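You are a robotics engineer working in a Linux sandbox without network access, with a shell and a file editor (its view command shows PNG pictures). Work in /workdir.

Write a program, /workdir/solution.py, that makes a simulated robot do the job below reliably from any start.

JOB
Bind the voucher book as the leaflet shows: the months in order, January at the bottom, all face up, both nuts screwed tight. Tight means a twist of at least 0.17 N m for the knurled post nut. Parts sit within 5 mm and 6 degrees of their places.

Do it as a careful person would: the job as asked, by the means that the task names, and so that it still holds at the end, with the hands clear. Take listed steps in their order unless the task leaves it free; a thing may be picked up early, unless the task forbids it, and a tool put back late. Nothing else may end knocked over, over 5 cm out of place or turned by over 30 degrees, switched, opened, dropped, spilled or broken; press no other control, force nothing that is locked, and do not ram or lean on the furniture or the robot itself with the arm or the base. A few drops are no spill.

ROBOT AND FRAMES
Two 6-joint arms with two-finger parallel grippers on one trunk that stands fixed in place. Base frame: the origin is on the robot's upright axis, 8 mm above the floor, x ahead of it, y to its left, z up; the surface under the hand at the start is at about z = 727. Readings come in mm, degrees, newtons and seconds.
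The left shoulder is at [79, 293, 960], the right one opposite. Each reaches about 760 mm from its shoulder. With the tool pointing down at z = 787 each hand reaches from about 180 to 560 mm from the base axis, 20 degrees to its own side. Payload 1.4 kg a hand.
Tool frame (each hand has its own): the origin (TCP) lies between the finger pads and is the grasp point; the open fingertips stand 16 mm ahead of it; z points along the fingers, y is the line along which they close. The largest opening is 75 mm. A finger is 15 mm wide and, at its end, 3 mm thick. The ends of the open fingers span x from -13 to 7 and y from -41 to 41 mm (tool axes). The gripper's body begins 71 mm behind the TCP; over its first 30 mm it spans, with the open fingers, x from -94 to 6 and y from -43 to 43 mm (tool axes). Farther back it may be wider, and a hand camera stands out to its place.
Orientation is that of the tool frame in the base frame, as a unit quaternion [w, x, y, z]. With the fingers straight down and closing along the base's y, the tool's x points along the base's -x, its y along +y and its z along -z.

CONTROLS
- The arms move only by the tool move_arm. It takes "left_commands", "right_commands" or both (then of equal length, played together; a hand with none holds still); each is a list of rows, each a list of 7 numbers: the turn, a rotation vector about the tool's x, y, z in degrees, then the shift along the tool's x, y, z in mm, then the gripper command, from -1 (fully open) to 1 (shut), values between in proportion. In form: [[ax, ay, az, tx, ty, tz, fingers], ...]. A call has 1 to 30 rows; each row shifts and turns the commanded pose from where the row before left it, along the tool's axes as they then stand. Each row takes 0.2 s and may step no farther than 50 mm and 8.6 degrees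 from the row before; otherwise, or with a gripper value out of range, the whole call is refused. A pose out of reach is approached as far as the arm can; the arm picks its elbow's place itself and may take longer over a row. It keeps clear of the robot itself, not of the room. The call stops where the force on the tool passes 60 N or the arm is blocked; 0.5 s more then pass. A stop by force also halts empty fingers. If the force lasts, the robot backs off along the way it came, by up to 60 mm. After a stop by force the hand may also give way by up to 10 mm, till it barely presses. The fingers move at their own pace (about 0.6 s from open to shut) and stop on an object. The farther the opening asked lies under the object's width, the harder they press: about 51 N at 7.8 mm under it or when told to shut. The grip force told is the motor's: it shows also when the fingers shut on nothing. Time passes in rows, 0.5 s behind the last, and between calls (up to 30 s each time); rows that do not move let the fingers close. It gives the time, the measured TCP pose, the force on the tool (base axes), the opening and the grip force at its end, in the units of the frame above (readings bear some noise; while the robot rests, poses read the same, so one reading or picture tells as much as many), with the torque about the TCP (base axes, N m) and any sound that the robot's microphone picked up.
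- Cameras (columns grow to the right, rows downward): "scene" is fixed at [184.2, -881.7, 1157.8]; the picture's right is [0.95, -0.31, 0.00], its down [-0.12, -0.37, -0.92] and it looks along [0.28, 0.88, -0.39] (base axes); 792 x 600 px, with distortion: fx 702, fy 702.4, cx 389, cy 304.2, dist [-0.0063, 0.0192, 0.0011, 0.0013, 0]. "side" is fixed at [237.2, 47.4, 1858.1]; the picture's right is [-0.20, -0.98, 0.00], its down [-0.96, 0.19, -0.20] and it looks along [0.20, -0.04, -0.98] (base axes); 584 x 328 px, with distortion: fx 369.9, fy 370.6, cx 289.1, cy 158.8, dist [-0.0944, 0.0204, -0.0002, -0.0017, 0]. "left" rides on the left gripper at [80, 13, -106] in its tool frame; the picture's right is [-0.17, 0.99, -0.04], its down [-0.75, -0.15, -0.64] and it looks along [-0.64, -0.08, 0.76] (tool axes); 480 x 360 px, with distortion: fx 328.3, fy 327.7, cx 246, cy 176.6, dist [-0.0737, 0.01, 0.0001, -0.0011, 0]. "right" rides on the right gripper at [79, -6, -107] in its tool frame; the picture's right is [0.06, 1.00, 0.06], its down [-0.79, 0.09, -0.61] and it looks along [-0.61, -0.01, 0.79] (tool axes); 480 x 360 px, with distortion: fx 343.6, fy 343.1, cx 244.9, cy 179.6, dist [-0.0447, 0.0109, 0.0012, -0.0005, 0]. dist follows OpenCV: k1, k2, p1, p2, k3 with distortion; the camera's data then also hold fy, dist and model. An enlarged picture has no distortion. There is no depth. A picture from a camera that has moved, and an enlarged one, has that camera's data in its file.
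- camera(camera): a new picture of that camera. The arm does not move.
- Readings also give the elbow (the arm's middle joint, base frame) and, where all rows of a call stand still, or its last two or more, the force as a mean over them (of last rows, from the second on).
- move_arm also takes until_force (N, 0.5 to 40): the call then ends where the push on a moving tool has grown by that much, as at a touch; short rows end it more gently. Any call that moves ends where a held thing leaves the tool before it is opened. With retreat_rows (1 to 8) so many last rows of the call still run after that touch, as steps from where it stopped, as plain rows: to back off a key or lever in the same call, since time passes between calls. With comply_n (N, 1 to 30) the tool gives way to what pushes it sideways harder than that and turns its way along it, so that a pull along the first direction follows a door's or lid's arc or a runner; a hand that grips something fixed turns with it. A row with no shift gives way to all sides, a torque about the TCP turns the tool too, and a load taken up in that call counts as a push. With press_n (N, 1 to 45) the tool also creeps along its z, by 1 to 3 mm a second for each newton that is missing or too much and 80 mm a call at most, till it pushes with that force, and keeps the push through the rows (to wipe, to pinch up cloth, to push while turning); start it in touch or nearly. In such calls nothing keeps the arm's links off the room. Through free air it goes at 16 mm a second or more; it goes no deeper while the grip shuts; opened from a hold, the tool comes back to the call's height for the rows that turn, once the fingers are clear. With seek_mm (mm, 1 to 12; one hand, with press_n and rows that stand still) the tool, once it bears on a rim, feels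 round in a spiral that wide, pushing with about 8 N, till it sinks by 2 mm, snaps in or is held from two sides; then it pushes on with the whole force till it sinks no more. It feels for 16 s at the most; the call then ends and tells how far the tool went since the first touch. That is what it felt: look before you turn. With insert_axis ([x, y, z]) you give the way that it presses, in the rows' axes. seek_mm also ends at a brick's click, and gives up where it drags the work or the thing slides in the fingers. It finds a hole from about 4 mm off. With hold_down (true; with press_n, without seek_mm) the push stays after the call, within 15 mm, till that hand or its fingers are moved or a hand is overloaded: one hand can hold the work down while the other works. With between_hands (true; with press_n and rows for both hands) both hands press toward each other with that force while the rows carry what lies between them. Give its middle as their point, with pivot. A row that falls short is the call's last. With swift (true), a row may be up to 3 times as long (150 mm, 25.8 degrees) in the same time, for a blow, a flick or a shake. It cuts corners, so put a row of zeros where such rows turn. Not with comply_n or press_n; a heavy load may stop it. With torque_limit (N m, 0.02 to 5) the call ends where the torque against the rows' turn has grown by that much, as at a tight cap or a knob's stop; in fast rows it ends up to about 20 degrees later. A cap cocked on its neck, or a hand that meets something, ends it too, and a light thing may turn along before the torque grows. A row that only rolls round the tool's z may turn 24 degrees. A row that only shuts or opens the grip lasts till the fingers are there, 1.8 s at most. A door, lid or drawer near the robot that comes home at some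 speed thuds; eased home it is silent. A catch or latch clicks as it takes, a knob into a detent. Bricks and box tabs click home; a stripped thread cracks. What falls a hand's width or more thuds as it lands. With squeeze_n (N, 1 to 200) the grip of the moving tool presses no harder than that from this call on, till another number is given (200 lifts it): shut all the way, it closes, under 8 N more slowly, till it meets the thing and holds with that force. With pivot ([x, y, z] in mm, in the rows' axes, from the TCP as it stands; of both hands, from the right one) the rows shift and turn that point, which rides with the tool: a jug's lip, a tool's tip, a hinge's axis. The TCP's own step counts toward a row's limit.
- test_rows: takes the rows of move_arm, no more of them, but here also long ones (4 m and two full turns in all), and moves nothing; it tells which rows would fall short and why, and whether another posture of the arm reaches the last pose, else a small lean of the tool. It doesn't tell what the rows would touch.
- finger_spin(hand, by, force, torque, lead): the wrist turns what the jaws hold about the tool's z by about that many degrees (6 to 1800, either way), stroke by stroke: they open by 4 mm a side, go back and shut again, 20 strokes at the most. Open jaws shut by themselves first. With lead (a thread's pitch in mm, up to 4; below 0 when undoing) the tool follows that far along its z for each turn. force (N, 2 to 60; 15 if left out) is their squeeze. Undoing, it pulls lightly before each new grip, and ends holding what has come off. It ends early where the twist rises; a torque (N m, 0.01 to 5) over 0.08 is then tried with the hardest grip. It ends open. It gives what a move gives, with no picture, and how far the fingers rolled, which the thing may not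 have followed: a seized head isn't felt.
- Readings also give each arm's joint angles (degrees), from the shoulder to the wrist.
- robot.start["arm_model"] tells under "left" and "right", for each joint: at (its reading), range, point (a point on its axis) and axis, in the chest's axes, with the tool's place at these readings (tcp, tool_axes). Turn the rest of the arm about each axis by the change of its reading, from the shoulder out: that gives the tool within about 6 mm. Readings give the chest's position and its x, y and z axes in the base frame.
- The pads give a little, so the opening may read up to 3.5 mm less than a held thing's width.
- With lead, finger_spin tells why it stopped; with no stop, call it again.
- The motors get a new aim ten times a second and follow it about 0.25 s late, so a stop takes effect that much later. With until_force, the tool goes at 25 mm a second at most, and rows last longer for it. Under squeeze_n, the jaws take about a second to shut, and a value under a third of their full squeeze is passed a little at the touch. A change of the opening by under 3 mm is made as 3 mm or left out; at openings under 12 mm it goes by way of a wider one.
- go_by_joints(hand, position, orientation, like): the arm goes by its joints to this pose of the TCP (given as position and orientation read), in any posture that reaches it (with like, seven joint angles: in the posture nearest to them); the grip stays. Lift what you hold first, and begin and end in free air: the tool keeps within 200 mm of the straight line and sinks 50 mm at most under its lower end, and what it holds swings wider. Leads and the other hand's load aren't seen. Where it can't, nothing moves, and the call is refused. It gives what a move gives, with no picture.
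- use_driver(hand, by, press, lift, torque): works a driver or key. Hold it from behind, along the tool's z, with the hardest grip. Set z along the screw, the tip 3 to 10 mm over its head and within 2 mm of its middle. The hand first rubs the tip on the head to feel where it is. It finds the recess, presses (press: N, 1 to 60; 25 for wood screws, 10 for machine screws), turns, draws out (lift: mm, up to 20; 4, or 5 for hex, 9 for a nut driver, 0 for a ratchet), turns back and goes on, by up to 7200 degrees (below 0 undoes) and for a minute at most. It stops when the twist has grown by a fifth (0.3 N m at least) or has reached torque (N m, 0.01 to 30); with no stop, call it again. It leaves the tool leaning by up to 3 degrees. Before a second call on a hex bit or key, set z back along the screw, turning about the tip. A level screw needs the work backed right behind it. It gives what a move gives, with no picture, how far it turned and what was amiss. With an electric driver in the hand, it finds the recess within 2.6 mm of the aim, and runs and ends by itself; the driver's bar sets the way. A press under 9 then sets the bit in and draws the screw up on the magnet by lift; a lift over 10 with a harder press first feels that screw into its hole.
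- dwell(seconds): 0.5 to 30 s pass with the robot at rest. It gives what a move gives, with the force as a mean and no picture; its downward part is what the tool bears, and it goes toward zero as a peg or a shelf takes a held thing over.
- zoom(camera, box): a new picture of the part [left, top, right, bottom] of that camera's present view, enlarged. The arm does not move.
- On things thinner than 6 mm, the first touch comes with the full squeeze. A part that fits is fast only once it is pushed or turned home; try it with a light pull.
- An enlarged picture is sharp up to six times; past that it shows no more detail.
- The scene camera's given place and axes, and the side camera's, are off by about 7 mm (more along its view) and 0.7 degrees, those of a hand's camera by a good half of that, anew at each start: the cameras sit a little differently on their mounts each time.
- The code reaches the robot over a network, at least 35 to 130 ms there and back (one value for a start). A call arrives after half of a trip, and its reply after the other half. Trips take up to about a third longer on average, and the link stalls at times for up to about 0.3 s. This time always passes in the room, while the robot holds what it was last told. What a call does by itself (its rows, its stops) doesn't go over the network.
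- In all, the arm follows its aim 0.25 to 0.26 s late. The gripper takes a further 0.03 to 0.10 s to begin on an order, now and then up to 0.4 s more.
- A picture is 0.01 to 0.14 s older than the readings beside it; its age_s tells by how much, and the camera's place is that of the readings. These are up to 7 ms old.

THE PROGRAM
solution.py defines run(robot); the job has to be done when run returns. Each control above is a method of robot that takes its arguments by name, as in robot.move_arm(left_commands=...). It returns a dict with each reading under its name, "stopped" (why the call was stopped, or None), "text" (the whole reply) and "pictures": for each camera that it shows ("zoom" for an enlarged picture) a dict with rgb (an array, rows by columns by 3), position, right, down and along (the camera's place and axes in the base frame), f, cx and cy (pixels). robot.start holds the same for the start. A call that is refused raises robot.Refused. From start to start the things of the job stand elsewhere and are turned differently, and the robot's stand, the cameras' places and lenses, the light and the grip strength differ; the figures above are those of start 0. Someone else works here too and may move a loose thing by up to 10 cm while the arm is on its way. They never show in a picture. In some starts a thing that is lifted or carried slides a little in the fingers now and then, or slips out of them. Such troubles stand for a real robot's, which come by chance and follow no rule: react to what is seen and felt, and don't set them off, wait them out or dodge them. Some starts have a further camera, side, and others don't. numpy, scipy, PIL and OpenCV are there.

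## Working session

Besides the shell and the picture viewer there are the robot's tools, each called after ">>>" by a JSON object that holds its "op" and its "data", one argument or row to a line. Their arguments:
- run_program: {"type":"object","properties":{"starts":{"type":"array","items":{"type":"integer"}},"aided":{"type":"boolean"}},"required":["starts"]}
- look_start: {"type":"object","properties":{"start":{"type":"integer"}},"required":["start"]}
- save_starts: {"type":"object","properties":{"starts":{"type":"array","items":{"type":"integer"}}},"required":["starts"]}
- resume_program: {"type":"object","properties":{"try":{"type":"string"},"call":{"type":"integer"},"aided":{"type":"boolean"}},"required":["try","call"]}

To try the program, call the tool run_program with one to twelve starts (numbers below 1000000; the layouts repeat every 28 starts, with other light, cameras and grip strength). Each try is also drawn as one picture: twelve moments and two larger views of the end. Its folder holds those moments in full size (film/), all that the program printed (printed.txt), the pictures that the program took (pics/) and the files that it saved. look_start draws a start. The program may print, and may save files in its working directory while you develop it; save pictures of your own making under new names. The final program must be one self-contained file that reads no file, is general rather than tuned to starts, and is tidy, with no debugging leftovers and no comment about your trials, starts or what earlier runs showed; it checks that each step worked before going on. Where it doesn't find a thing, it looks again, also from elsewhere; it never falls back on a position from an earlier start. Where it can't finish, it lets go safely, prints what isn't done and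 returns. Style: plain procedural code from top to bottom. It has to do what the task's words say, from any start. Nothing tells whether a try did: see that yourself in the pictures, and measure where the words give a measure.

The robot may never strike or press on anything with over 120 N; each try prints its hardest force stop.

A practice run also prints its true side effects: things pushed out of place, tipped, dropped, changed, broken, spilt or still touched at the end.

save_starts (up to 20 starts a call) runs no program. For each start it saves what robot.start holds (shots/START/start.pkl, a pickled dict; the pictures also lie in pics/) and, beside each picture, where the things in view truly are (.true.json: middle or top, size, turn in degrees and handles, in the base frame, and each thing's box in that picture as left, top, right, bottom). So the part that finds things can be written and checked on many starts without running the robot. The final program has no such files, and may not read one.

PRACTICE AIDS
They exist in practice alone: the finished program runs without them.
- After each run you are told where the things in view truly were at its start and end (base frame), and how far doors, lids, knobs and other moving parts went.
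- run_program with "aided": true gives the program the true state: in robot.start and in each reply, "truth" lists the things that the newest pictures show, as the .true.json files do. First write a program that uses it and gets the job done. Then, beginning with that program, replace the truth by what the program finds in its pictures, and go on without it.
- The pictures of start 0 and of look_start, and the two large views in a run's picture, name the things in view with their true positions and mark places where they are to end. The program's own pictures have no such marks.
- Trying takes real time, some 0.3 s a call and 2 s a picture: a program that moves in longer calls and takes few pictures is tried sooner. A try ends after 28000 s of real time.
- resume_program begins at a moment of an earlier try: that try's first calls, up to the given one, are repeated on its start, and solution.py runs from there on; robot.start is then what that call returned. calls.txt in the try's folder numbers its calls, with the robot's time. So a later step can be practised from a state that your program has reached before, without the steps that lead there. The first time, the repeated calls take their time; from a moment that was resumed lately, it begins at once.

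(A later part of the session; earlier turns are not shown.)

View /workdir/v/a.jpg

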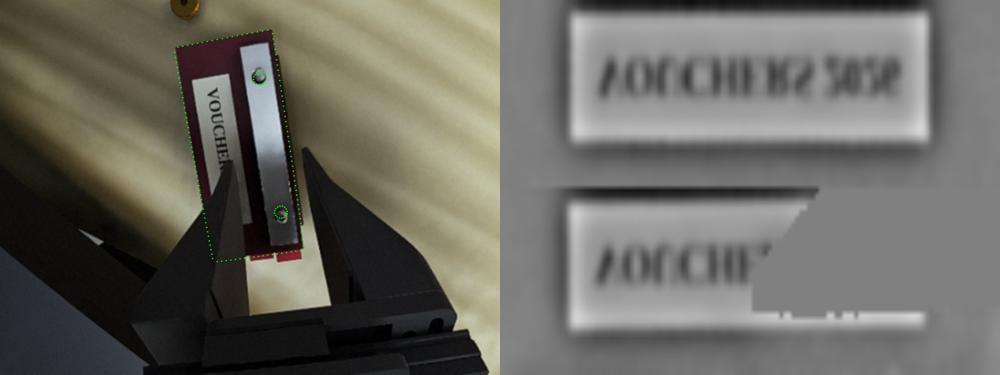

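```bash
cd /workdir && python dev.py; wc -l src/*.py && cat src/a_head.py src/b_motion.py src/c_vision.py
```

```text
  189 src/a_head.py
   85 src/b_motion.py
  306 src/c_vision.py
  137 src/d_survey.py
   95 src/e_parts.py
  106 src/f_room.py
  267 src/g_plan.py
  144 src/h_look.py
  249 src/i_act.py
  151 src/ii_nuts.py
  118 src/j_run.py
 1847 total
"""Binds the voucher book: twelve bundles in month order, cover, clamp bar, two nuts.

Units are mm and degrees; poses are 4 x 4 matrices. A part's frame lies in the middle
of its top face, with x along it (toward the tab) and y toward its holes. A "read" pose
of a tool is what the motors tell, a "true" pose is corrected by the calibration.
"""
import functools
import itertools
import math

import cv2
import numpy as np
from scipy.optimize import least_squares, linear_sum_assignment
from scipy.spatial.transform import Rotation

HANDS = ("left", "right")
SIDE = {"left": 1, "right": -1}
BINDER = "left"
MONTHS = ("January", "February", "March", "April", "May", "June", "July", "August",
          "September", "October", "November", "December")
NUTS = ("first nut", "second nut")
LAYERS = MONTHS + ("cover", "bar")
ORDER = LAYERS + NUTS
UP = np.array([0.0, 0.0, 1.0])
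HALF_TURN = np.diag([-1.0, -1.0, 1.0, 1.0])

# The parts at their nominal size; the common scale is measured.
SIZE = {"bundle": (125, 56, 8), "cover": (132, 58, 4), "bar": (116, 16, 8),
        "back": (155, 72, 7), "nut": (25, 25, 14), "rack": (92, 115, 12)}
HOLES = {"bundle": [(-40, 18), (40, 18)], "cover": [(-40, 18), (40, 18)],
         "bar": [(-40, 0), (40, 0)], "back": [], "nut": [(0, 0)]}
PRINTED, SAME_PRINT = ("bundle", "cover"), 0.89
BORE = 3.8
RAIL_WIDTH = 10
POSTS = np.array([[-40.0, 18.0, 115.5], [40.0, 18.0, 115.5]])
QUARTER_HUES = (222, 140, 52, 342)

# The arm.
UPPER_ARM, FOREARM, WRIST_LINK = 264.0, 252.2, 74.0
WRIST = np.array([-44.0, 0.0, -166.3])
USUAL_GIVE = np.array([0, 0.04, 0.02, 0.45, 1.1, 0])
FULL_OPENING = 75.0
LIFT = 32.0
MOST_SURVEYS, MOST_TURNS, MOST_STEPS = 3, 6, 18
LEAD, STROKE, TWIST = 1.0, 180, 0.45
SQUEEZE = {"bundle": 5, "cover": 12, "bar": 30, "nut": 25, "back": 200}
BITE = {"bundle": 2.5, "cover": 4.5, "bar": 9, "nut": 9, "back": 9}
DIG = {"bundle": 3.5, "cover": 3.5, "bar": 2, "nut": 0, "back": 0}


# ---------------------------------------------------------------- geometry

def frame(rotation=None, position=(0, 0, 0)):
    pose = np.eye(4)
    if rotation is not None:
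        pose[:3, :3] = rotation
    pose[:3, 3] = position
    return pose


def rot(x=0.0, y=0.0, z=0.0):
    return cv2.Rodrigues(np.radians([float(x), float(y), float(z)]))[0]


def rotvec(pose):
    return np.degrees(cv2.Rodrigues(pose[:3, :3])[0].ravel())


def inv(pose):
    return frame(pose[:3, :3].T, -pose[:3, :3].T @ pose[:3, 3])


def difference(pose, other):
    """The turn and the shift that lead from pose to other, in the axes of pose."""
    step = inv(pose) @ other
    return np.r_[rotvec(step), step[:3, 3]]


def apply(pose, points):
    return np.asarray(points, float) @ pose[:3, :3].T + pose[:3, 3]


def shifted(pose, step):
    return frame(pose[:3, :3], pose[:3, 3] + step)


def norm(vectors):
    return np.linalg.norm(vectors, axis=-1)


def bearing(vector):
    return math.degrees(math.atan2(vector[1], vector[0]))


def wrap(angle):
    return (angle + 180) % 360 - 180


def tilt(pose):
    return math.degrees(math.acos(min(1.0, pose[2, 2])))


def levelled(pose, z):
    return frame(rot(z=bearing(pose[:3, 0])), (pose[0, 3], pose[1, 3], z))


def resting(w, kind):
    """The height of the top face of a part that lies on the table."""
    return w["table"] + SIZE[kind][2] * w["scale"]


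def hole_points(w, kind, depth=0.0):
    return np.array([(x, y, -depth * SIZE[kind][2]) for x, y in HOLES[kind]]) * w["scale"]


def corners(kind, scale):
    length, width, _ = SIZE[kind]
    return np.array([[1, 1, 0], [1, -1, 0], [-1, -1, 0], [-1, 1, 0]]) * [length, width, 0] * scale / 2


# ---------------------------------------------------------------- kinematics

def hinge(axis, angle, position=(0, 0, 0)):
    c, s = math.cos(math.radians(angle)), math.sin(math.radians(angle))
    x, y, z = position
    if axis == "z":
        return np.array([[c, -s, 0, x], [s, c, 0, y], [0, 0, 1, z], [0, 0, 0, 1]])
    return np.array([[c, 0, s, x], [0, 1, 0, y], [-s, 0, c, z], [0, 0, 0, 1]])


def links(arm, q):
    """The frames of the six links and of the tool at the joint angles q."""
    steps = (hinge("z", q[0], arm["base"]), hinge("y", -q[1], (20, 0, 0)),
             hinge("y", q[2], (UPPER_ARM, 0, 0)), hinge("y", q[3], (FOREARM, 0, 0)),
             hinge("z", q[4], (WRIST_LINK, 0, 0)), hinge("y", 90) @ hinge("z", q[5]),
             hinge("z", 0, -WRIST))
    return list(itertools.accumulate(steps, np.matmul))


def joints(arm, pose):
    """The joint angles of a read pose, and the mm by which the arm could still stretch."""
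    x, y, z = pose[:3, :3] @ WRIST + pose[:3, 3] - arm["base"]
    azimuth = math.atan2(y, x)
    local = hinge("z", -math.degrees(azimuth)) @ pose
    sideways = math.asin(max(-1.0, min(1.0, local[1, 2])))
    dip = math.atan2(-local[2, 2], local[0, 2])
    out, up = math.hypot(x, y) - 20 - WRIST_LINK * math.cos(dip), z + WRIST_LINK * math.sin(dip)
    span = math.hypot(out, up)
    cosine = (span ** 2 - UPPER_ARM ** 2 - FOREARM ** 2) / (2 * UPPER_ARM * FOREARM)
    bend = math.acos(max(-1.0, min(1.0, cosine)))
    rise = math.atan2(up, out) + math.atan2(FOREARM * math.sin(bend), UPPER_ARM + FOREARM * math.cos(bend))
    across = (-math.sin(dip), 0, -math.cos(dip))
    roll = math.atan2(-local[:3, 1] @ across, local[:3, 0] @ across)
    return np.degrees([azimuth, rise, bend, dip + rise - bend, sideways, roll]), UPPER_ARM + FOREARM - span


def joint_errors(arm, q):
    """Offsets of the joints plus their give under the weight of the arm."""
    chain = links(arm, q)
    loads = [14.4 * apply(chain[1], (132, 0, 0)), 9.6 * apply(chain[2], (125, 0, 25)),
             4.6 * apply(chain[3], (55, 0, 50)), 3.9 * chain[4][:3, 3], 6.9 * apply(chain[6], (-38, 0, -90))]
    torque = np.zeros(6)
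    for j, axis, weight in ((1, -chain[1][:3, 1], 39.4), (2, chain[2][:3, 1], 25.0),
                            (3, chain[3][:3, 1], 15.4), (4, chain[4][:3, 2], 10.8)):
        moment = (sum(loads[j - 1:]) - weight * chain[j][:3, 3]) / 1000
        torque[j] = axis[1] * moment[0] - axis[0] * moment[1]
    return arm["offset"] + arm["give"] * torque


def to_true(arm, read):
    q = joints(arm, read)[0]
    return links(arm, q + joint_errors(arm, q))[6] @ inv(links(arm, q)[6]) @ read @ arm["flange"]


def to_read(arm, true):
    goal = joints(arm, true @ inv(arm["flange"]))[0]
    q = goal - joint_errors(arm, goal)
    return links(arm, goal - joint_errors(arm, q))[6]


def slack(arm, true):
    """How far (mm or degrees) a true pose lies inside the reach and the joints' ranges."""
    q, stretch = joints(arm, true @ inv(arm["flange"]))
    if stretch <= 0:
        return stretch - 2
    q = q - arm["usual_error"]
    return min(stretch - 2, q[2] - 9, 140 - q[2], 100 - q[3], 86 - abs(q[4]), 116.5 - abs(q[5]), q[1] + 25)


# ---------------------------------------------------------------- moving

def read_pose(reply, hand):
    s, x, y, z = reply[hand + "_orientation"]
    return frame(Rotation.from_quat([x, y, z, s]).as_matrix(), reply[hand + "_position"])


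def here(w, hand):
    return to_true(w[hand], read_pose(w["reply"], hand))


def aimed(w, hand):
    return to_true(w[hand], w[hand]["aim"])


def opening(w, hand):
    return w["reply"][hand + "_opening"]


def tool_pose(position, heading, pitch=0.0, lean=0.0):
    """Fingers down, tool x toward heading; pitch tips the fingers toward tool x, lean sideways."""
    return frame(rot(z=heading) @ rot(x=180 + lean) @ rot(y=pitch), position)


def line(start, end, step=40.0, angle=7.0):
    turn, shift = rotvec(inv(start) @ end), end[:3, 3] - start[:3, 3]
    count = max(1, math.ceil(norm(shift) / step), math.ceil(norm(turn) / angle))
    return [frame(start[:3, :3] @ rot(*turn * k / count), start[:3, 3] + shift * k / count)
            for k in range(1, count + 1)]


def swing(arm, start, end, step=35.0):
    """True poses from start to end with all joints turning evenly."""
    first, last = (joints(arm, pose @ inv(arm["flange"]))[0] for pose in (start, end))
    count = len(line(start, end, step))
    while True:
        poses = [links(arm, first + (last - first) * k / count)[6] @ arm["flange"] for k in range(count + 1)]
        if all(len(line(a, b, step)) == 1 for a, b in zip(poses, poses[1:])):
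            return poses[1:]
        count += 1 + count // 6


def follow(w, hand, poses, gap=None, **options):
    """Leads the tool through true poses, with the fingers told to stand gap mm apart.

    Tells whether it ended at a force or torque that was asked for; any other stop of a move raises.
    """
    arm = w[hand]
    if gap is not None:
        arm["gap"] = gap
    aims, start = [arm["aim"]], aimed(w, hand)
    for pose in poses:
        aim = arm["aim"] if np.array_equal(pose, start) else to_read(arm, pose)
        aims += line(aims[-1], aim, 48, 25 if options.get("swift") else 8.4)
    for first in range(0, len(aims) - 1, 30):
        chunk = aims[first:first + 31]
        rows = [[*difference(a, b).round(6).tolist(), float(1 - 2 * arm["gap"] / FULL_OPENING)] for a, b in zip(chunk, chunk[1:])]
        w["reply"] = w["robot"].move_arm(**{hand + "_commands": rows}, **options)
        arm["aim"], stopped = chunk[-1], w["reply"]["stopped"]
        if stopped or "out of reach" in w["reply"]["text"]:
            arm["aim"] = read_pose(w["reply"], hand)
        if stopped and ("until_force" in options or "torque_limit" in options):
            return True
        if stopped and not np.allclose(chunk, chunk[0]):
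            raise RuntimeError(stopped)
        if arm["load"] and not holds(w, hand, arm["load"]):
            raise RuntimeError(f"{arm['load']} slipped")
    return False


def fingers(w, hand, gap, **options):
    follow(w, hand, [aimed(w, hand)] * 3, gap, **options)


def straight(w, hand, goal, step=30.0, gap=None, **options):
    follow(w, hand, line(aimed(w, hand), goal, step), gap, **options)


def trim(w, hand, share=0.6, axes=(1, 1, 1)):
    """Takes over a share of how far the free tool rests from its aim, so that the next move makes up for it."""
    aim, read = w[hand]["aim"], read_pose(w["reply"], hand)
    turn = share * min(axes) * rotvec(inv(aim) @ read)
    w[hand]["aim"] = shifted(aim @ frame(rot(*turn)), share * (read - aim)[:3, 3] * axes)


# ---------------------------------------------------------------- pictures

def given_camera(picture):
    axes = np.array([picture["right"], picture["down"], picture["along"]]).T
    return frame(Rotation.from_matrix(axes).as_matrix(), picture["position"])


def pixels(picture, points):
    """Projects points that are given in the camera's frame."""
    depth = np.maximum(points[..., 2], 1.0)
    x, y = points[..., 0] / depth, points[..., 1] / depth
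    k1, k2, p1, p2, k3 = picture.get("dist", np.zeros(5))
    rr = np.minimum(x * x + y * y, 2.0)
    gain = 1 + rr * (k1 + rr * (k2 + rr * k3)) + np.clip(2 * (p1 * y + p2 * x), -0.1, 0.1)
    return np.stack([picture["f"] * (x * gain + p2 * rr) + picture["cx"],
                     picture.get("fy", picture["f"]) * (y * gain + p1 * rr) + picture["cy"]], -1)


def project(picture, points):
    return pixels(picture, apply(inv(picture["camera"]), points))


def sample(image, places):
    flat = np.clip(places, -9, 9999).astype(np.float32).reshape(len(places), -1, 2)
    values = cv2.remap(image, flat, None, cv2.INTER_LINEAR, borderMode=cv2.BORDER_REPLICATE)
    return values.reshape(places.shape[:-1] + image.shape[2:])


def free_view(picture, mount, gap):
    """1 where a hand's picture isn't covered by its own gripper."""
    hidden = np.zeros(picture["rgb"].shape[:2], np.uint8)
    finger = np.array([(7, 0, 16), (7, 2, 16), (-5, 0, 16), (7, 0, -62), (7, 19, -48), (7, 20, -62),
                       (-60, 0, -36), (-94, 20, -45)])
    solids = [(finger + (0, gap / 2, 0)) * (1, side, 1) for side in (-1, 1)]
    solids.append(list(itertools.product((6, -94), (-60, 60), (-64, -85))))
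    for solid in solids:
        hull = cv2.convexHull(pixels(picture, apply(inv(mount), solid)).round().astype(np.int32))
        cv2.fillConvexPoly(hidden, hull, 1)
    hidden = cv2.dilate(hidden, np.ones((2 * round(picture["f"] / 110) + 1,) * 2, np.uint8))
    hidden[:3] = hidden[-3:] = hidden[:, :3] = hidden[:, -3:] = 1
    return (1 - hidden).astype(np.float32)


def register(w, picture):
    """Gives a hand's picture its calibrated camera pose and its mask."""
    arm = w[picture["hand"]]
    picture["tool"] = to_true(arm, picture["read"])
    picture["camera"] = picture["tool"] @ arm["mount"]
    picture["free"] = free_view(picture, arm["mount"], picture["gap"])
    return picture


def snap(w, hand, box=None):
    if box is None:
        picture = dict(w["robot"].camera(camera=hand)["pictures"][hand])
    else:
        picture = dict(w["robot"].zoom(camera=hand, box=[int(edge) for edge in box])["pictures"]["zoom"])
    picture.update(hand=hand, gap=opening(w, hand), read=given_camera(picture) @ inv(w[hand]["given_mount"]),
                   tone=np.log(picture["rgb"].astype(np.float32) + 40) * 1.15)
    return register(w, picture)


def nearest(pictures, pose, count=4):
    """The pictures that show the surroundings of a pose best."""
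    ring = apply(pose, [(x, y, 0) for x in (-45, 0, 45) for y in (-20, 20)])

    def worth(picture):
        return sample(picture["free"], project(picture, ring)).mean() / norm(picture["camera"][:3, 3] - pose[:3, 3]) ** 2

    return sorted(pictures, key=worth)[-count:]


def colours(pictures, pose, points):
    """The mean colour at points of a part over the pictures that show them, else NaN."""
    total, count = 0.0, 0.0
    for picture in pictures:
        places = project(picture, apply(pose, points))
        weight = (sample(picture["free"], places) > 0.99)[:, None] / norm(picture["camera"][:3, 3] - pose[:3, 3]) ** 4
        total, count = total + weight * sample(picture["rgb"], places), count + weight
    return total / np.where(count > 0, count, np.nan)


def patch(pictures, pose, scale, xs, ys):
    """The colours seen over a rectangle of a part's top face."""
    points = [(x, y, 0) for x in np.linspace(*xs, 12) for y in np.linspace(*ys, 5)]
    values = colours(pictures, pose, np.array(points) * scale)
    values = values[~np.isnan(values[:, 0])]
    return values if len(values) >= 20 else None


# ---------------------------------------------------------------- finding parts by their outlines

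def outline(kind, step=3.0):
    """Points on the edges of a top face, their outward normals, and the edge (0 to 3) or ring they lie on."""
    a, b = SIZE[kind][0] / 2, SIZE[kind][1] / 2
    sides, rings = ((1, 0), (-1, 0), (0, 1), (0, -1)), [(centre, BORE, -1) for centre in HOLES[kind]]
    if kind == "nut":
        sides, rings = (), [((0, 0), 3.2, -1), ((0, 0), 11.8, 1)]
    rows = []
    for group, (nx, ny) in enumerate(sides):
        half = (b if nx else a) - 2.5
        rows += [(nx * a + ny * t, ny * b + nx * t, 0, nx, ny, 0, group)
                 for t in np.linspace(-half, half, int(2 * half / step) + 2)]
    for group, ((x, y), radius, sense) in enumerate(rings, 4):
        for t in np.linspace(0, 2 * np.pi, max(16, int(9 * radius / step)), endpoint=False):
            c, s = math.cos(t), math.sin(t)
            rows.append((x + radius * c, y + radius * s, 0, sense * c, sense * s, 0, group))
    rows = np.array(rows)
    return rows[:, :3], rows[:, 3:6], rows[:, 6].astype(int)


def edge_map(pictures, grid):
    """Edge directions (as doubled angles) that the pictures show on a level grid."""
    total, count = np.zeros(grid.shape[:2] + (2,), np.float32), np.full(grid.shape[:2], 1e-6, np.float32)
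    for picture in pictures:
        coarse = grid[::4, ::4]
        places = project(picture, coarse).astype(np.float32)
        near = ((200 / norm(coarse - picture["camera"][:3, 3])) ** 4).astype(np.float32)
        rows, columns = np.indices(grid.shape[:2], np.float32) / 4
        places, near = (cv2.remap(m, columns, rows, cv2.INTER_LINEAR) for m in (places, near))
        weight = cv2.erode(sample(picture["free"], places), np.ones((5, 5))) * near
        if not weight.any():
            continue
        top = cv2.GaussianBlur(sample(picture["tone"], places), (0, 0), 0.8)
        gx, gy = cv2.Sobel(top, -1, 1, 0, scale=1 / 8), cv2.Sobel(top, -1, 0, 1, scale=1 / 8)
        xx, yy, xy = (cv2.transform(m, np.ones((1, 3))) for m in (gx * gx, gy * gy, gx * gy))
        total += np.stack([xx - yy, 2 * xy], -1) * (weight / (xx + yy + 0.035 ** 2))[..., None]
        count += weight
    return cv2.GaussianBlur(total / count[..., None], (0, 0), 0.8)


def level_grid(centre, nx, ny, cell):
    xs, ys = (np.arange(-n, n + 1) * cell for n in (nx, ny))
    return np.stack(np.broadcast_arrays(xs[None, :], ys[:, None], 0.0), -1) + centre


def match(edges, points, normals, weights, half):
    """How well edge points, given in cells and at most half from their middle, match at each place of an edge map."""
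    at = (points + half).round().astype(int)
    u, v, _ = normals.T
    template = np.zeros((2 * half + 1, 2 * half + 1, 2), np.float32)
    np.add.at(template, (at[:, 1], at[:, 0]), np.stack([u * u - v * v, 2 * u * v], -1) * weights[:, None])
    return cv2.matchTemplate(edges, template, cv2.TM_CCORR) / np.float32(weights.sum())


def find_tip(picture, guess, scale):
    """The middle of a post's flat tip within 8 mm of the guess and at its height, and the score of the match."""
    eye, cell, half = picture["camera"][:3, 3], 0.16, 90
    away = bearing(guess - eye)
    rows = [(angle, 1.9, 0) for angle in range(0, 360, 10)] + [(angle, 2.9, 2) for angle in range(-90, 91, 6)]
    rows += [(angle, 2.85, depth) for angle in (-90, 90) for depth in range(3, 26)]
    normals = np.array([rot(z=away + angle)[:, 0] for angle, _, _ in rows])
    points = guess + scale * np.array([radius * n - depth * UP for n, (_, radius, depth) in zip(normals, rows)])
    points = eye + (points - eye) * ((guess[2] - eye[2]) / (points[:, 2:] - eye[2]))
    grid = level_grid(guess, half + 50, half + 50, cell)
    scores = match(edge_map([picture], grid), np.clip((points - guess) / cell, -half, half), normals,
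                   np.ones(len(rows)), half)
    i, j = np.unravel_index(scores.argmax(), scores.shape)
    return grid[i + half, j + half], float(scores[i, j])


def search(pictures, kind, scale, centre, reach, yaws=None, most=3):
    """Level poses round centre at which the outline matches best, as (score, pose)."""
    cell = 1.0 if kind == "nut" else 2.0
    if yaws is None:
        yaws = [0] if kind == "nut" else range(-180, 0, 3)
    half = int(math.hypot(*SIZE[kind][:2]) * scale / 2 / cell) + 2
    nx, ny = half + (np.broadcast_to(reach, 2) / cell).astype(int)
    grid = level_grid(centre, 2 * nx, 2 * ny, cell / 2)
    edges = np.ascontiguousarray(edge_map(pictures, grid)[::2, ::2])
    points, normals, groups = outline(kind, cell / 2)
    weights = 1 / np.sqrt(np.bincount(groups)[groups])
    best = np.full((2 * (ny - half) + 1, 2 * (nx - half) + 1), -1, np.float32)
    best_yaw = np.zeros_like(best)
    for yaw in yaws:
        score = match(edges, points @ rot(z=yaw).T * scale / cell, normals @ rot(z=yaw).T, weights, half)
        best_yaw[score > best] = yaw
        best = np.maximum(best, score)
    found = []
    while len(found) < most and best.max() > 0.2:
        i, j = np.unravel_index(best.argmax(), best.shape)
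        found.append((float(best[i, j]), frame(rot(z=best_yaw[i, j]), grid[2 * (i + half), 2 * (j + half)])))
        cv2.circle(best, (int(j), int(i)), int(max(SIZE[kind][1] * 0.7, 12) / cell), 0, -1)
    return found


def edge_offsets(picture, pose, kind, scale, span):
    """For each outline point: pixels to the nearest edge, their change with the pose, and weights."""
    points, normals, groups = outline(kind)
    points = points * scale
    view = inv(picture["camera"]) @ pose
    at = pixels(picture, apply(view, points))
    seen = sample(picture["free"], at) > 0.99
    if seen.sum() < 8:
        return None

    def moved(step):
        return pixels(picture, apply(view, points + step)) - at

    along = moved(0.1 * np.cross(UP, normals))
    along /= norm(along)[:, None] + 1e-9
    across = np.stack([along[:, 1], -along[:, 0]], -1)
    per_mm = picture["f"] / max(view[2, 3], 30)
    width = 0.6 * span * max(per_mm, 1)
    steps = np.linspace(-2.5, 2.5, 41) * max(width, 1.2)
    taps = np.where(groups < 4, 1, 0.3)[:, None, None] * np.linspace(-per_mm, per_mm, 5)[:, None] * along[:, None]
    places = (at[:, None] + steps[:, None] * across[:, None])[:, :, None] + taps[:, None]
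    profile = cv2.GaussianBlur(sample(picture["tone"], places).mean(2), (21, 1), 0.6 / (steps[1] - steps[0]))
    slope = norm(np.gradient(profile, steps, axis=1))
    inner = slope[:, 1:-1]
    peaks = (inner >= slope[:, :-2]) & (inner > slope[:, 2:])
    k = (peaks * inner / (inner + 0.15) * np.exp(-0.5 * (steps[1:-1] / (1.5 * width)) ** 2)).argmax(1)
    before, peak, after = (slope[np.arange(len(k)), k + n] for n in range(3))
    offset = steps[k + 1] + (steps[1] - steps[0]) * np.clip((after - before) / (4 * peak - 2 * before - 2 * after + 1e-9), -1, 1)
    # A side face that is too narrow to resolve draws the edge toward its middle.
    wall = (moved(-UP * SIZE[kind][2] * scale) * across).sum(1) * (((inv(view)[:3, 3] - points) * normals).sum(1) > 0)
    narrow = np.abs(wall) < 2.5
    strength = seen * peaks[np.arange(len(k)), k] * peak ** 2 / (peak ** 2 + 0.03 ** 2)
    motions = [np.radians(np.cross(axis, points)) for axis in np.eye(3)] + list(np.eye(3))
    change = np.stack([(moved(0.01 * motion) * across).sum(1) * 100 for motion in motions], 1)
    return {"offset": offset - 0.4 * wall * narrow, "change": change, "strength": strength, "seen": seen,
            "weight": strength / np.where(narrow, 1 + wall ** 2, 1.5), "group": groups,
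            "width": np.full(len(k), width), "near": np.full(len(k), max(0.8, 0.5 * per_mm))}


def fit(pictures, kind, scale, start, tip=1.0, rise=2.0):
    """Moves a pose onto the edges in the pictures; tip and rise say how far it may tilt and leave its height."""
    turns = {"nut": (0.05, 0.05, 0.05), "back": (0.02, 0.02, 20), "bar": (0.2, tip, 20)}.get(kind, (tip, tip, 20))
    pose, hold = start, 1 / np.array([*turns, 30, 30, rise], float) ** 2
    loose = 1.0 if len(pictures) == 1 else 1.8
    for span in (4, 3, 2, 1.5 * loose, loose, loose):
        views = [view for view in (edge_offsets(p, pose, kind, scale, span) for p in pictures) if view]
        if not views:
            return {"pose": start, "score": 0.0, "seen": 0.0, "groups": np.zeros(6)}
        e = {key: np.concatenate([view[key] for view in views]) for key in views[0]}
        back = difference(pose, start)
        step = np.zeros(6)
        for _ in range(4):
            weight = e["weight"] / (1 + ((e["offset"] - e["change"] @ step) / (0.7 * e["width"])) ** 2) ** 2
            firmness = e["change"].T @ (e["change"] * weight[:, None])
            step = np.linalg.solve(firmness + np.diag(hold), e["change"].T @ (weight * e["offset"]) + hold * back)
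        pose = pose @ frame(rot(*step[:3]), step[3:])
    good = e["strength"] * (np.abs(e["offset"] - e["change"] @ step) < loose * e["near"])
    return {"pose": pose, "firmness": firmness, "score": good.sum() / e["seen"].sum(),
            "seen": np.any([view["seen"] for view in views], 0).mean(),
            "groups": np.bincount(e["group"], good, 6) / np.maximum(np.bincount(e["group"], e["seen"], 6), 1)}


def print_contrast(pictures, pose, scale):
    """How much darker the month's name is than the blank band between the holes."""
    name, blank = patch(pictures, pose, scale, (-54, -28), (-6, 8)), patch(pictures, pose, scale, (-32, 20), (14, 24))
    return 0.0 if name is None or blank is None else 1 - name.mean() / (blank.mean() + 1)


def month_costs(pictures, pose, scale):
    """How badly a bundle matches each month: the colour tells the quarter, the tab's place the month in it."""
    face = patch(pictures, pose, scale, (36, 58), (-6, 11))
    tabs = [patch(pictures, pose, scale, (65.5, 71), (y - 4, y + 4)) for y in (-18, 0, 18)]
    if face is None or any(tab is None for tab in tabs):
        return np.full(12, 3.0)
    face, tabs = np.log(np.median(face, 0) + 10), np.log(np.array([np.median(tab, 0) for tab in tabs]) + 10)
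    to_chroma = np.array([[1, -0.5, -0.5], [0, 0.866, -0.866]])
    costs = []
    for hue, place in itertools.product(QUARTER_HUES, range(3)):
        bare = np.delete(tabs, place, 0)
        tab, unlike = to_chroma @ (tabs[place] - bare.mean(0)), norm(to_chroma @ (bare[0] - bare[1]))
        off_hue = abs(wrap(bearing(to_chroma @ (tabs[place] + face)) - hue))
        costs.append(off_hue / 40 + min(2.0, (unlike + 0.05) / (norm(tab) + 0.01)))
    return np.array(costs)



# ---------------------------------------------------------------- finding parts by their print

def relief(picture, kind, scale, pose, margin=0):
    """The print beside a part's holes, freed of light and shade; 0 where the picture doesn't show it."""
    grid = level_grid((0, -8, 0), SIZE[kind][0] // 2 - 3 + margin, 16 + margin, 1)
    places = project(picture, apply(pose, grid * scale))
    seen = (sample(picture["free"], places) > 0.99).astype(np.float32)
    grey = sample(picture["tone"], places).mean(2) * seen
    fine, coarse = (cv2.GaussianBlur(grey, (0, 0), blur) / (cv2.GaussianBlur(seen, (0, 0), blur) + 1e-6) for blur in (0.9, 4))
    return (fine - coarse) * seen


def find_print(picture, kind, scale, face, guesses):
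    """The pose, within 12 mm of one of the guesses, at which a picture shows this print best, and their correlation."""
    def misfit(pose, step):
        view = relief(picture, kind, scale, pose @ frame(rot(*step[:3]), step[3:]))
        first, second = (view * (face != 0)).ravel(), (face * (view != 0)).ravel()
        return first / (norm(first) + 1e-6) - second / (norm(second) + 1e-6)

    starts, found = [], []
    for guess in guesses:
        _, score, _, (x, y) = cv2.minMaxLoc(cv2.matchTemplate(relief(picture, kind, scale, guess, 12), face, cv2.TM_CCORR_NORMED))
        starts.append((score, guess @ frame(None, ((x - 12) * scale, (y - 12) * scale, 0))))
    hold = np.array([1e-4, 1e-4, 1e-6, 1e-6, 1e-6, 1e-6])
    for score, start in sorted(starts, key=lambda rated: rated[0])[-4:]:
        pose = start
        for _ in range(10):
            now = misfit(pose, np.zeros(6))
            change = np.stack([misfit(pose, step) - misfit(pose, -step) for step in np.eye(6) / 2], 1)
            step = np.linalg.solve(change.T @ change + np.diag(hold), hold * difference(pose, start) - change.T @ now)
            pose = pose @ frame(rot(*step[:3]), step[3:])
        found.append(((score > 0.1) * (1 - norm(misfit(pose, np.zeros(6))) ** 2 / 2), pose))
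    return max(found, key=lambda rated: rated[0])
```

```bash
cd /workdir && cat src/d_survey.py src/e_parts.py src/f_room.py
```

```text
# ---------------------------------------------------------------- calibration

def begin(robot):
    """The state of the job: the arms' calibration and aims, the table, and where the parts are."""
    w = {"robot": robot, "reply": robot.start, "table": robot.start["chest position"][2] - 225, "scale": 1.0,
         "parts": {}, "prints": {}, "bound": [], "surveys": 0, "turns": 0, "mishap": "none"}
    for hand in HANDS:
        read = read_pose(robot.start, hand)
        mount = inv(read) @ given_camera(robot.start["pictures"][hand])
        x, y, _ = robot.start["arm_model"][hand]["point"][0]
        w[hand] = {"base": np.array([x, y, round(robot.start["chest position"][2])]), "aim": read,
                   "gap": FULL_OPENING, "given_mount": mount, "mount": mount, "flange": np.eye(4),
                   "offset": np.zeros(6), "give": USUAL_GIVE, "usual_error": np.zeros(6), "load": None,
                   "lens": robot.start["pictures"][hand]}
    return w


def park_pose(w, hand):
    return tool_pose((280, SIDE[hand] * 410, w["table"] + 230), 180 + SIDE[hand] * 20)


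def survey_poses(w, hand, nudge=0.0):
    """High poses, clear of the posts, from which a hand's camera covers its side of the table."""
    views = ((340, 450, 205, 95, 15, 0), (500, 450, 190, 95, 20, -15), (420, 330, 230, 150, -4, 0),
             (490, 400, 185, 200, -12, 0), (500, 250, 185, 175, -12, 0), (480, 120, 185, 155, -12, 0),
             (510, 130, 190, 85, 25, -22), (440, 30, 190, 75, 15, -16), (390, 30, 190, 150, -5, 0),
             (420, -70, 195, 245, 38, 12), (450, 90, 190, 255, 20, 0), (590, 110, 200, 258, 25, 22),
             (290, 210, 205, 265, 25, 0), (430, 230, 180, 280, 30, 0), (610, 260, 195, 275, 20, 24),
             (580, 420, 195, 285, 15, 20), (400, 400, 215, 290, 15, 0))
    side = SIDE[hand]
    return [tool_pose((x - abs(nudge), side * (y + nudge), w["table"] + z), side * heading, pitch, side * lean)
            for x, y, z, heading, pitch, lean in views]


def find_mount(arm, pictures):
    """Corrects the camera's place on the hand from where it sees the open fingertips."""
    grey = np.mean([picture["rgb"].max(2) for picture in pictures], 0).astype(np.float32)
    mount, tips = arm["given_mount"], []
    ys, zs = np.meshgrid(np.arange(22, 56, 0.2), np.arange(-12, 36, 0.2))
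    for side in (-1, 1):
        plane = np.stack([np.full_like(ys, 7), side * ys, zs], -1)
        view = sample(grey, pixels(pictures[0], apply(inv(mount), plane)))
        dark = view < (np.percentile(view, 3) + np.percentile(view, 60)) / 2
        _, labels, stats, _ = cv2.connectedComponentsWithStats(dark.astype(np.uint8))
        finger = labels == 1 + (stats[1:, cv2.CC_STAT_AREA] * (stats[1:, cv2.CC_STAT_TOP] == 0)).argmax()
        end = zs[finger].max()
        tips.append(np.array([7, side * ys[finger & (zs > end - 2)].mean(), end]))
    stretch = (pictures[0]["gap"] + 3.3) / norm(tips[1] - tips[0])
    return frame(mount[:3, :3], (7, 0, 15.3) - stretch * (np.mean(tips, 0) - mount[:3, 3]))


def sighting(picture, scale, result):
    """A bundle's pose before a camera, at nominal size, and the weights with which it counts."""
    view = inv(picture["camera"]) @ result["pose"]
    view[:3, 3] /= scale
    doubt = np.linalg.inv(result["firmness"] + 1e-4 * np.eye(6)) + np.diag([0.3, 0.3, 0.15, 0.7, 0.7, 0.7]) ** 2
    return {"picture": picture, "view": view, "weights": np.linalg.cholesky(np.linalg.inv(doubt)).T}


def sightings_in(w, picture, scales, reach):
    """The bundles that one picture shows, with the camera's pose known only roughly."""
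    eye, ray = picture["camera"][:3, 3], picture["camera"][:3, :3] @ (0, -0.15, 1)
    below = eye + ray * (resting(w, "bundle") - eye[2]) / ray[2]
    matches = [(score, scale, pose) for scale in scales
               for score, pose in search([picture], "bundle", scale, below, reach, range(0, 180, 5), 5)]
    found = []
    for _, scale, pose in sorted(matches, key=lambda match: -match[0])[:8]:
        pose = max(pose, pose @ HALF_TURN, key=lambda turned: print_contrast([picture], turned, scale))
        result = fit([picture], "bundle", scale, pose, 6, 25)
        if 0.4 < result["score"] < 0.9:
            result = fit([picture], "bundle", scale, result["pose"], 6, 25)
        if result["score"] > 0.8 and result["seen"] > 0.6 and print_contrast([picture], result["pose"], scale) > 0.2:
            new = sighting(picture, scale, result)
            if all(norm(new["view"][:3, 3] - other["view"][:3, 3]) > 40 for other in found):
                found.append(new)
    return found


def calibrate(w, sightings):
    """Fits the joints' errors, the table's height and the parts' scale to bundles seen from many poses."""
    spots, owners = [], []
    for seen in sightings:
        pose = seen["picture"]["camera"] @ seen["view"]
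        eye = seen["picture"]["camera"][:3, 3]
        ray = pose[:3, 3] - eye
        spot = np.r_[(eye + ray * (w["table"] + 8 - eye[2]) / ray[2])[:2], bearing(pose[:3, 0])]
        same = [k for k, other in enumerate(spots) if norm(other[:2] - spot[:2]) < 45 and abs(wrap(other[2] - spot[2])) < 12]
        owners.append(same[0] if same else len(spots))
        if not same:
            spots.append(spot)
    spread = np.array(([1.0, 0.7, 0.7, 2.0, 2.0, 2.0] + [0.03, 0.03, 0.25, 0.4] + [0.6] * 3 + [0.8] * 3) * 2 + [15, 0.08])
    first_table, cameras = w["table"], {}

    def adopt(x):
        for hand, part in zip(HANDS, (x[:16], x[16:32])):
            w[hand].update(offset=part[:6], give=USUAL_GIVE + np.r_[0, part[6:10], 0],
                           flange=frame(rot(*part[10:13]), part[13:]))
        w["table"], w["scale"] = first_table + x[32], 1 + x[33]

    def misfit(x):
        adopt(x)
        key = x[:32].tobytes()
        if key not in cameras:
            pictures = [seen["picture"] for seen in sightings]
            cameras[key] = np.array([to_true(w[p["hand"]], p["read"]) @ w[p["hand"]]["mount"] for p in pictures])
        views = np.array([seen["view"] for seen in sightings])
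        views[:, :3, 3] *= w["scale"]
        places = np.array([inv(hinge("z", yaw, (px, py, resting(w, "bundle")))) for px, py, yaw in x[34:].reshape(-1, 3)])
        off = places[owners] @ cameras[key] @ views
        errors = np.c_[Rotation.from_matrix(off[:, :3, :3]).as_rotvec(degrees=True), off[:, :3, 3] / w["scale"]]
        return np.r_[(np.array([seen["weights"] for seen in sightings]) @ errors[..., None]).ravel(), x[:34] / spread]

    x = np.r_[np.zeros(34), np.ravel(spots)]
    for loss in ("soft_l1", "cauchy"):
        x = least_squares(misfit, x, loss=loss, f_scale=3, x_scale=np.r_[spread, np.full(3 * len(spots), 5)], max_nfev=25).x
    adopt(x)
    for hand in HANDS:
        w[hand]["usual_error"] = joint_errors(w[hand], np.array([0, 30, 45, 60, 0, 0]))
    return misfit(x)


def adjust(w, pictures):
    """Calibrates both arms from the survey's pictures, coarsely first."""
    for hand in HANDS:
        w[hand]["mount"] = find_mount(w[hand], [picture for picture in pictures if picture["hand"] == hand])
    for factors, reach, steep in (((0.9, 0.965, 1.035, 1.11), 150, 0.85), ((0.97, 1.03), 170, 0.8), ((1,), 210, 0)):
        sightings = [seen for picture in pictures if -register(w, picture)["camera"][2, 2] > steep
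                     for seen in sightings_in(w, picture, w["scale"] * np.array(factors), reach)]
        if len(sightings) < 6:
            return False
        r = calibrate(w, sightings)
        log(len(sightings), np.array([w["table"], w["scale"] * 100, np.median(abs(r)), np.percentile(abs(r), 95)]))
    for picture in pictures:
        register(w, picture)
    return True


# ---------------------------------------------------------------- knowing where the parts are

def kind_of(name):
    return "bundle" if name in MONTHS else name.split()[-1]


def post_contrast(pictures, pose, scale):
    """How clearly two upright posts stand on a back at this pose."""
    contrasts = []
    for picture, post in itertools.product(pictures, POSTS):
        axis = apply(pose, [post * (1, 1, share) * scale for share in np.linspace(0.1, 0.95, 30)])
        aside = np.cross(UP, axis[0] - picture["camera"][:3, 3])
        places = [project(picture, axis + aside * offset / norm(aside)) for offset in (-6, 0, 6)]
        left, middle, right = (sample(picture["tone"], at) for at in places)
        ridge = np.minimum(norm(middle - left), norm(middle - right)) - norm(left - right)
        contrasts += list(np.clip(ridge, 0, 0.2)[sample(picture["free"], places[1]) > 0.99])
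    return np.mean(contrasts) if len(contrasts) > 10 else 0.0


def likeness(pictures, kind, pose, scale):
    """Over 1 where the face at this pose is coloured like such a part, and the right way round."""
    if kind == "bundle":
        return print_contrast(pictures, pose, scale) / 0.2
    areas = {"cover": (((-40, 40), (-22, -3)), ((-32, 32), (5, 25))), "bar": (((-30, 30), (-4, 4)),) * 2,
             "back": (((-65, 65), (-30, 0)), ((-30, 30), (0, 30))), "nut": (((5, 9), (-4, 4)), ((-1, 1), (-1, 1)))}
    patches = [patch(pictures, pose, scale, *area) for area in areas[kind]]
    if patches[0] is None or patches[1] is None:
        return 0.0
    first, second = (np.median(values, 0) + 5 for values in patches)
    if kind == "cover":
        return min(first[1] / second[1] / 2, second[0] / second[1] / 1.25 + first[1] / second[1] / 50)
    if kind == "back":
        return min(first[0] / first[1], second[0] / second[1]) / 1.3
    if kind == "nut":
        return min(first[0] / first[2] / 1.5, first[0] / second[0] / 1.1)
    return 1.5 * first.min() / first.max()


def candidates(w, pictures, kind, centre, reach, most, yaws=None):
    """Fits of a kind of part round centre whose edges and colours are right, best first."""
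    found, scale = [], w["scale"]
    for match_score, pose in search(pictures, kind, scale, centre, reach, yaws, most):
        best = nearest(pictures, pose)
        if yaws is None and kind in ("bundle", "cover"):
            pose = max(pose, pose @ HALF_TURN, key=lambda turned: likeness(best, kind, turned, scale))
        if yaws is None and kind == "back":
            pose = max(pose, pose @ HALF_TURN, key=lambda turned: post_contrast(best, turned, scale))
        result = fit(best, kind, scale, pose, 3 if kind in ("cover", "bar") else 1, 3)
        if 0.3 < result["score"] < 0.75 and kind not in ("nut", "back"):
            tilted = fit(best, kind, scale, fit(best, kind, scale, result["pose"], 8, 10)["pose"], 8, 10)
            result = tilted if tilted["score"] > result["score"] + 0.08 else result
        if result["score"] > 0.55 and result["seen"] > 0.45 and likeness(best, kind, result["pose"], scale) > 1:
            found.append(dict(result, merit=result["score"] + match_score, pictures=best))
    return sorted(found, key=lambda result: -result["merit"])


def covered(w, parts, point):
    """Whether a point lies over or under one of the parts."""
    return any((np.abs(apply(inv(pose), point)[:2]) < corners(kind_of(name), w["scale"])[0, :2]).all()
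               for name, pose in parts.items() if name != "rack")


def find_parts(w, pictures, names):
    """The poses of those of the named parts that the survey's pictures show."""
    parts, scale = {}, w["scale"]

    def anywhere(kind, most, lifts=(0,)):
        found = [result for lift in lifts
                 for result in candidates(w, pictures, kind, (520, 30, resting(w, kind) + lift), (350, 620), most)]
        return sorted((r for r in found if not covered(w, parts, r["pose"][:3, 3])), key=lambda r: -r["merit"])

    on_rack = (0, SIZE["rack"][2] * scale)
    for name, lifts in (("back", (0,)), ("cover", on_rack)):
        if name in names:
            parts.update(zip([name], (result["pose"] for result in anywhere(name, 6, lifts))))
    months, found = [name for name in MONTHS if name in names], anywhere("bundle", 18)
    if months and found:
        costs = np.array([month_costs(r["pictures"], r["pose"], scale) + 3 * (1.6 - r["merit"]) for r in found])
        costs = np.minimum(costs[:, [MONTHS.index(name) for name in months]], 3)
        log("month costs", costs[linear_sum_assignment(costs)], len(found))
        parts.update({months[j]: found[i]["pose"] for i, j in zip(*linear_sum_assignment(costs)) if costs[i, j] < 3})
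    if "bar" in names:
        parts.update(zip(["bar"], (result["pose"] for result in anywhere("bar", 20, on_rack))))
    parts.update(zip([name for name in NUTS if name in names], (result["pose"] for result in anywhere("nut", 8))))
    return parts


def rack_under(w, parts):
    """The pose of the rack, with y away from the robot, from the cover or the bar that lies on it; or None."""
    for name, offset in (("cover", 22), ("bar", -43)):
        if name in parts and parts[name][2, 3] > resting(w, name) + 6:
            pose = levelled(parts[name], resting(w, "rack"))
            return (pose if pose[0, 1] > 0 else pose @ HALF_TURN) @ frame(None, (0, offset * w["scale"], 0))
    return None


# ---------------------------------------------------------------- keeping clear

def stack_height(w):
    return sum(SIZE[kind_of(name)][2] for name in w["bound"] if name not in NUTS)


def blocks(w, name):
    """A part as boxes, each given by its lowest and its highest corner, at nominal size."""
    length, width, height = SIZE[kind_of(name)]
    a, b = length / 2, width / 2
    if name == "rack":
        return [((-a, -b, -height), (RAIL_WIDTH - a, b, 0)), ((a - RAIL_WIDTH, -b, -height), (a, b, 0)),
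                ((-a, -6, -height), (a, 6, -4))]
    spans = [((-a, -b, -height), (a, b, 0))]
    if name in MONTHS:
        y = 18 * (MONTHS.index(name) % 3 - 1)
        spans.append(((a, y - 8, -height), (a + 12, y + 8, 0)))
    if name == "back":
        half = 13 if "bar" in w["bound"] else 7
        spans += [((x - half, y - half, 0), (x + half, y + half, z + half)) for x, y, z in POSTS]
        spans.append(((-66, -29, -height), (75, 29, stack_height(w) - 4)))
    return spans


def room(w, *without):
    """The boxes of all other parts: the matrices that lead into them, their half sizes and their owners."""
    boxes = [(inv(pose @ frame(None, np.add(low, high) * w["scale"] / 2)), np.subtract(high, low) * w["scale"] / 2, name)
             for name, pose in w["parts"].items() if name not in without for low, high in blocks(w, name)]
    return [np.array(column) for column in zip((frame(None, (0, 0, 0)), np.zeros(3), "floor"), *boxes)]


def distances(boxes, pose, balls):
    """From each box to the nearest of some balls (x, y, z, radius) that ride on a pose."""
    into, halves, _ = boxes
    beyond = np.abs(apply(pose, balls[:, :3]) @ into[:, :3, :3].transpose(0, 2, 1) + into[:, None, :3, 3]) - halves[:, None]
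    return (norm(np.maximum(beyond, 0)) + np.minimum(beyond.max(2), 0) - balls[:, 3]).min(1)


def neighbours(w, name, reach):
    """The loose parts round a part, nearest first."""
    pose, boxes = w["parts"][name], room(w, name)
    owners = dict.fromkeys(boxes[2][distances(boxes, pose, part_balls(w, name)).argsort()].tolist())
    return [other for other in owners
            if other in ORDER and other not in w["bound"] and norm((w["parts"][other] - pose)[:3, 3]) < reach]


@functools.lru_cache(None)
def hand_balls(gap):
    balls = [(x, y, -75, 14) for x in (-80, -56, -32, -8) for y in (-36, -12, 12, 36)]
    balls += [(-44, 0, z, radius) for z, radius in ((-105, 36), (-135, 36), (-170, 48))]
    balls += [(x, 0, -115, 12) for x in range(0, 80, 12)] + [(92, y, -116, 19) for y in (-8, 8)]
    for z, side in itertools.product((14.5, 11, 7, 2, -4, -11, -19, -28, -38, -52), (-1, 1)):
        radius = np.interp(z, (-48, -14, 16), (19, 5, 3)) / 2
        rear = np.interp(z, (-45, -32, -5, 16), (-94, -61, -25, -4.5)) + 1.4 * radius
        balls += [(x, side * (gap / 2 + radius), z, radius)
                  for x in np.linspace(rear, 7 - radius, 2 + int(-rear / (4 + radius)))]
    return np.array(balls)


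def part_balls(w, name):
    length, width, height = SIZE[kind_of(name)]
    xs = np.linspace(-length / 2, length / 2 + 12 * (name in MONTHS), 2 + length // 10)
    ys = np.linspace(-width / 2, width / 2, 2 + width // 10)
    return np.array([(x, y, 2 - height, 0) for x in xs for y in ys]) * w["scale"]


def clearance(w, hand, boxes, pose, gap):
    """How far a hand at this pose, and what it holds, is from the boxes and the table."""
    bodies = [(pose, hand_balls(round(gap)))]
    if w[hand]["load"]:
        bodies.append((pose @ w[hand]["held"], part_balls(w, w[hand]["load"])))
    return min(min(distances(boxes, at, balls).min(), (apply(at, balls[:, :3])[:, 2] - balls[:, 3]).min() - w["table"])
               for at, balls in bodies)


def raised(arm, pose, z):
    """The pose lifted to a height, and drawn in or out as far as the reach demands."""
    inward = (arm["base"] - pose[:3, 3]) * (1, 1, 0)
    options = [shifted(pose, UP * max(0, z - pose[2, 3]) + inward * step / norm(inward))
               for step in (0, 10, 20, -20, 35, -40, 50, 70, -70)]
    return max(options, key=lambda option: min(2, slack(arm, option)))


def travel(w, hand, goal, gap=None):
    """Goes to a pose in free air by the lowest way that keeps clear."""
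    arm, start, boxes = w[hand], aimed(w, hand), room(w, w[hand]["load"])
    gaps = (opening(w, hand), opening(w, hand) if gap is None else gap)
    needed = min(12, clearance(w, hand, boxes, start, gaps[0]) - 1, clearance(w, hand, boxes, goal, gaps[1]) - 1)
    ways = []
    for height in (0, 70, 120, 175, 230):
        stops = [start, raised(arm, start, w["table"] + height), raised(arm, goal, w["table"] + height), goal]
        way = [pose for a, b in zip(stops, stops[1:]) if not np.allclose(a, b) for pose in swing(arm, a, b, 20)]
        ways.append((min(clearance(w, hand, boxes, pose, gaps[1]) for pose in way + [goal]), way))
        if ways[-1][0] >= needed:
            break
    follow(w, hand, max(ways, key=lambda rated: rated[0])[1][:-1] + [goal], gap)
    trim(w, hand)


def use(w, hand):
    """Parks the other arm."""
    other = HANDS[hand == "left"]
    if norm(aimed(w, other)[:3, 3] - park_pose(w, other)[:3, 3]) > 30:
        travel(w, other, park_pose(w, other))
```

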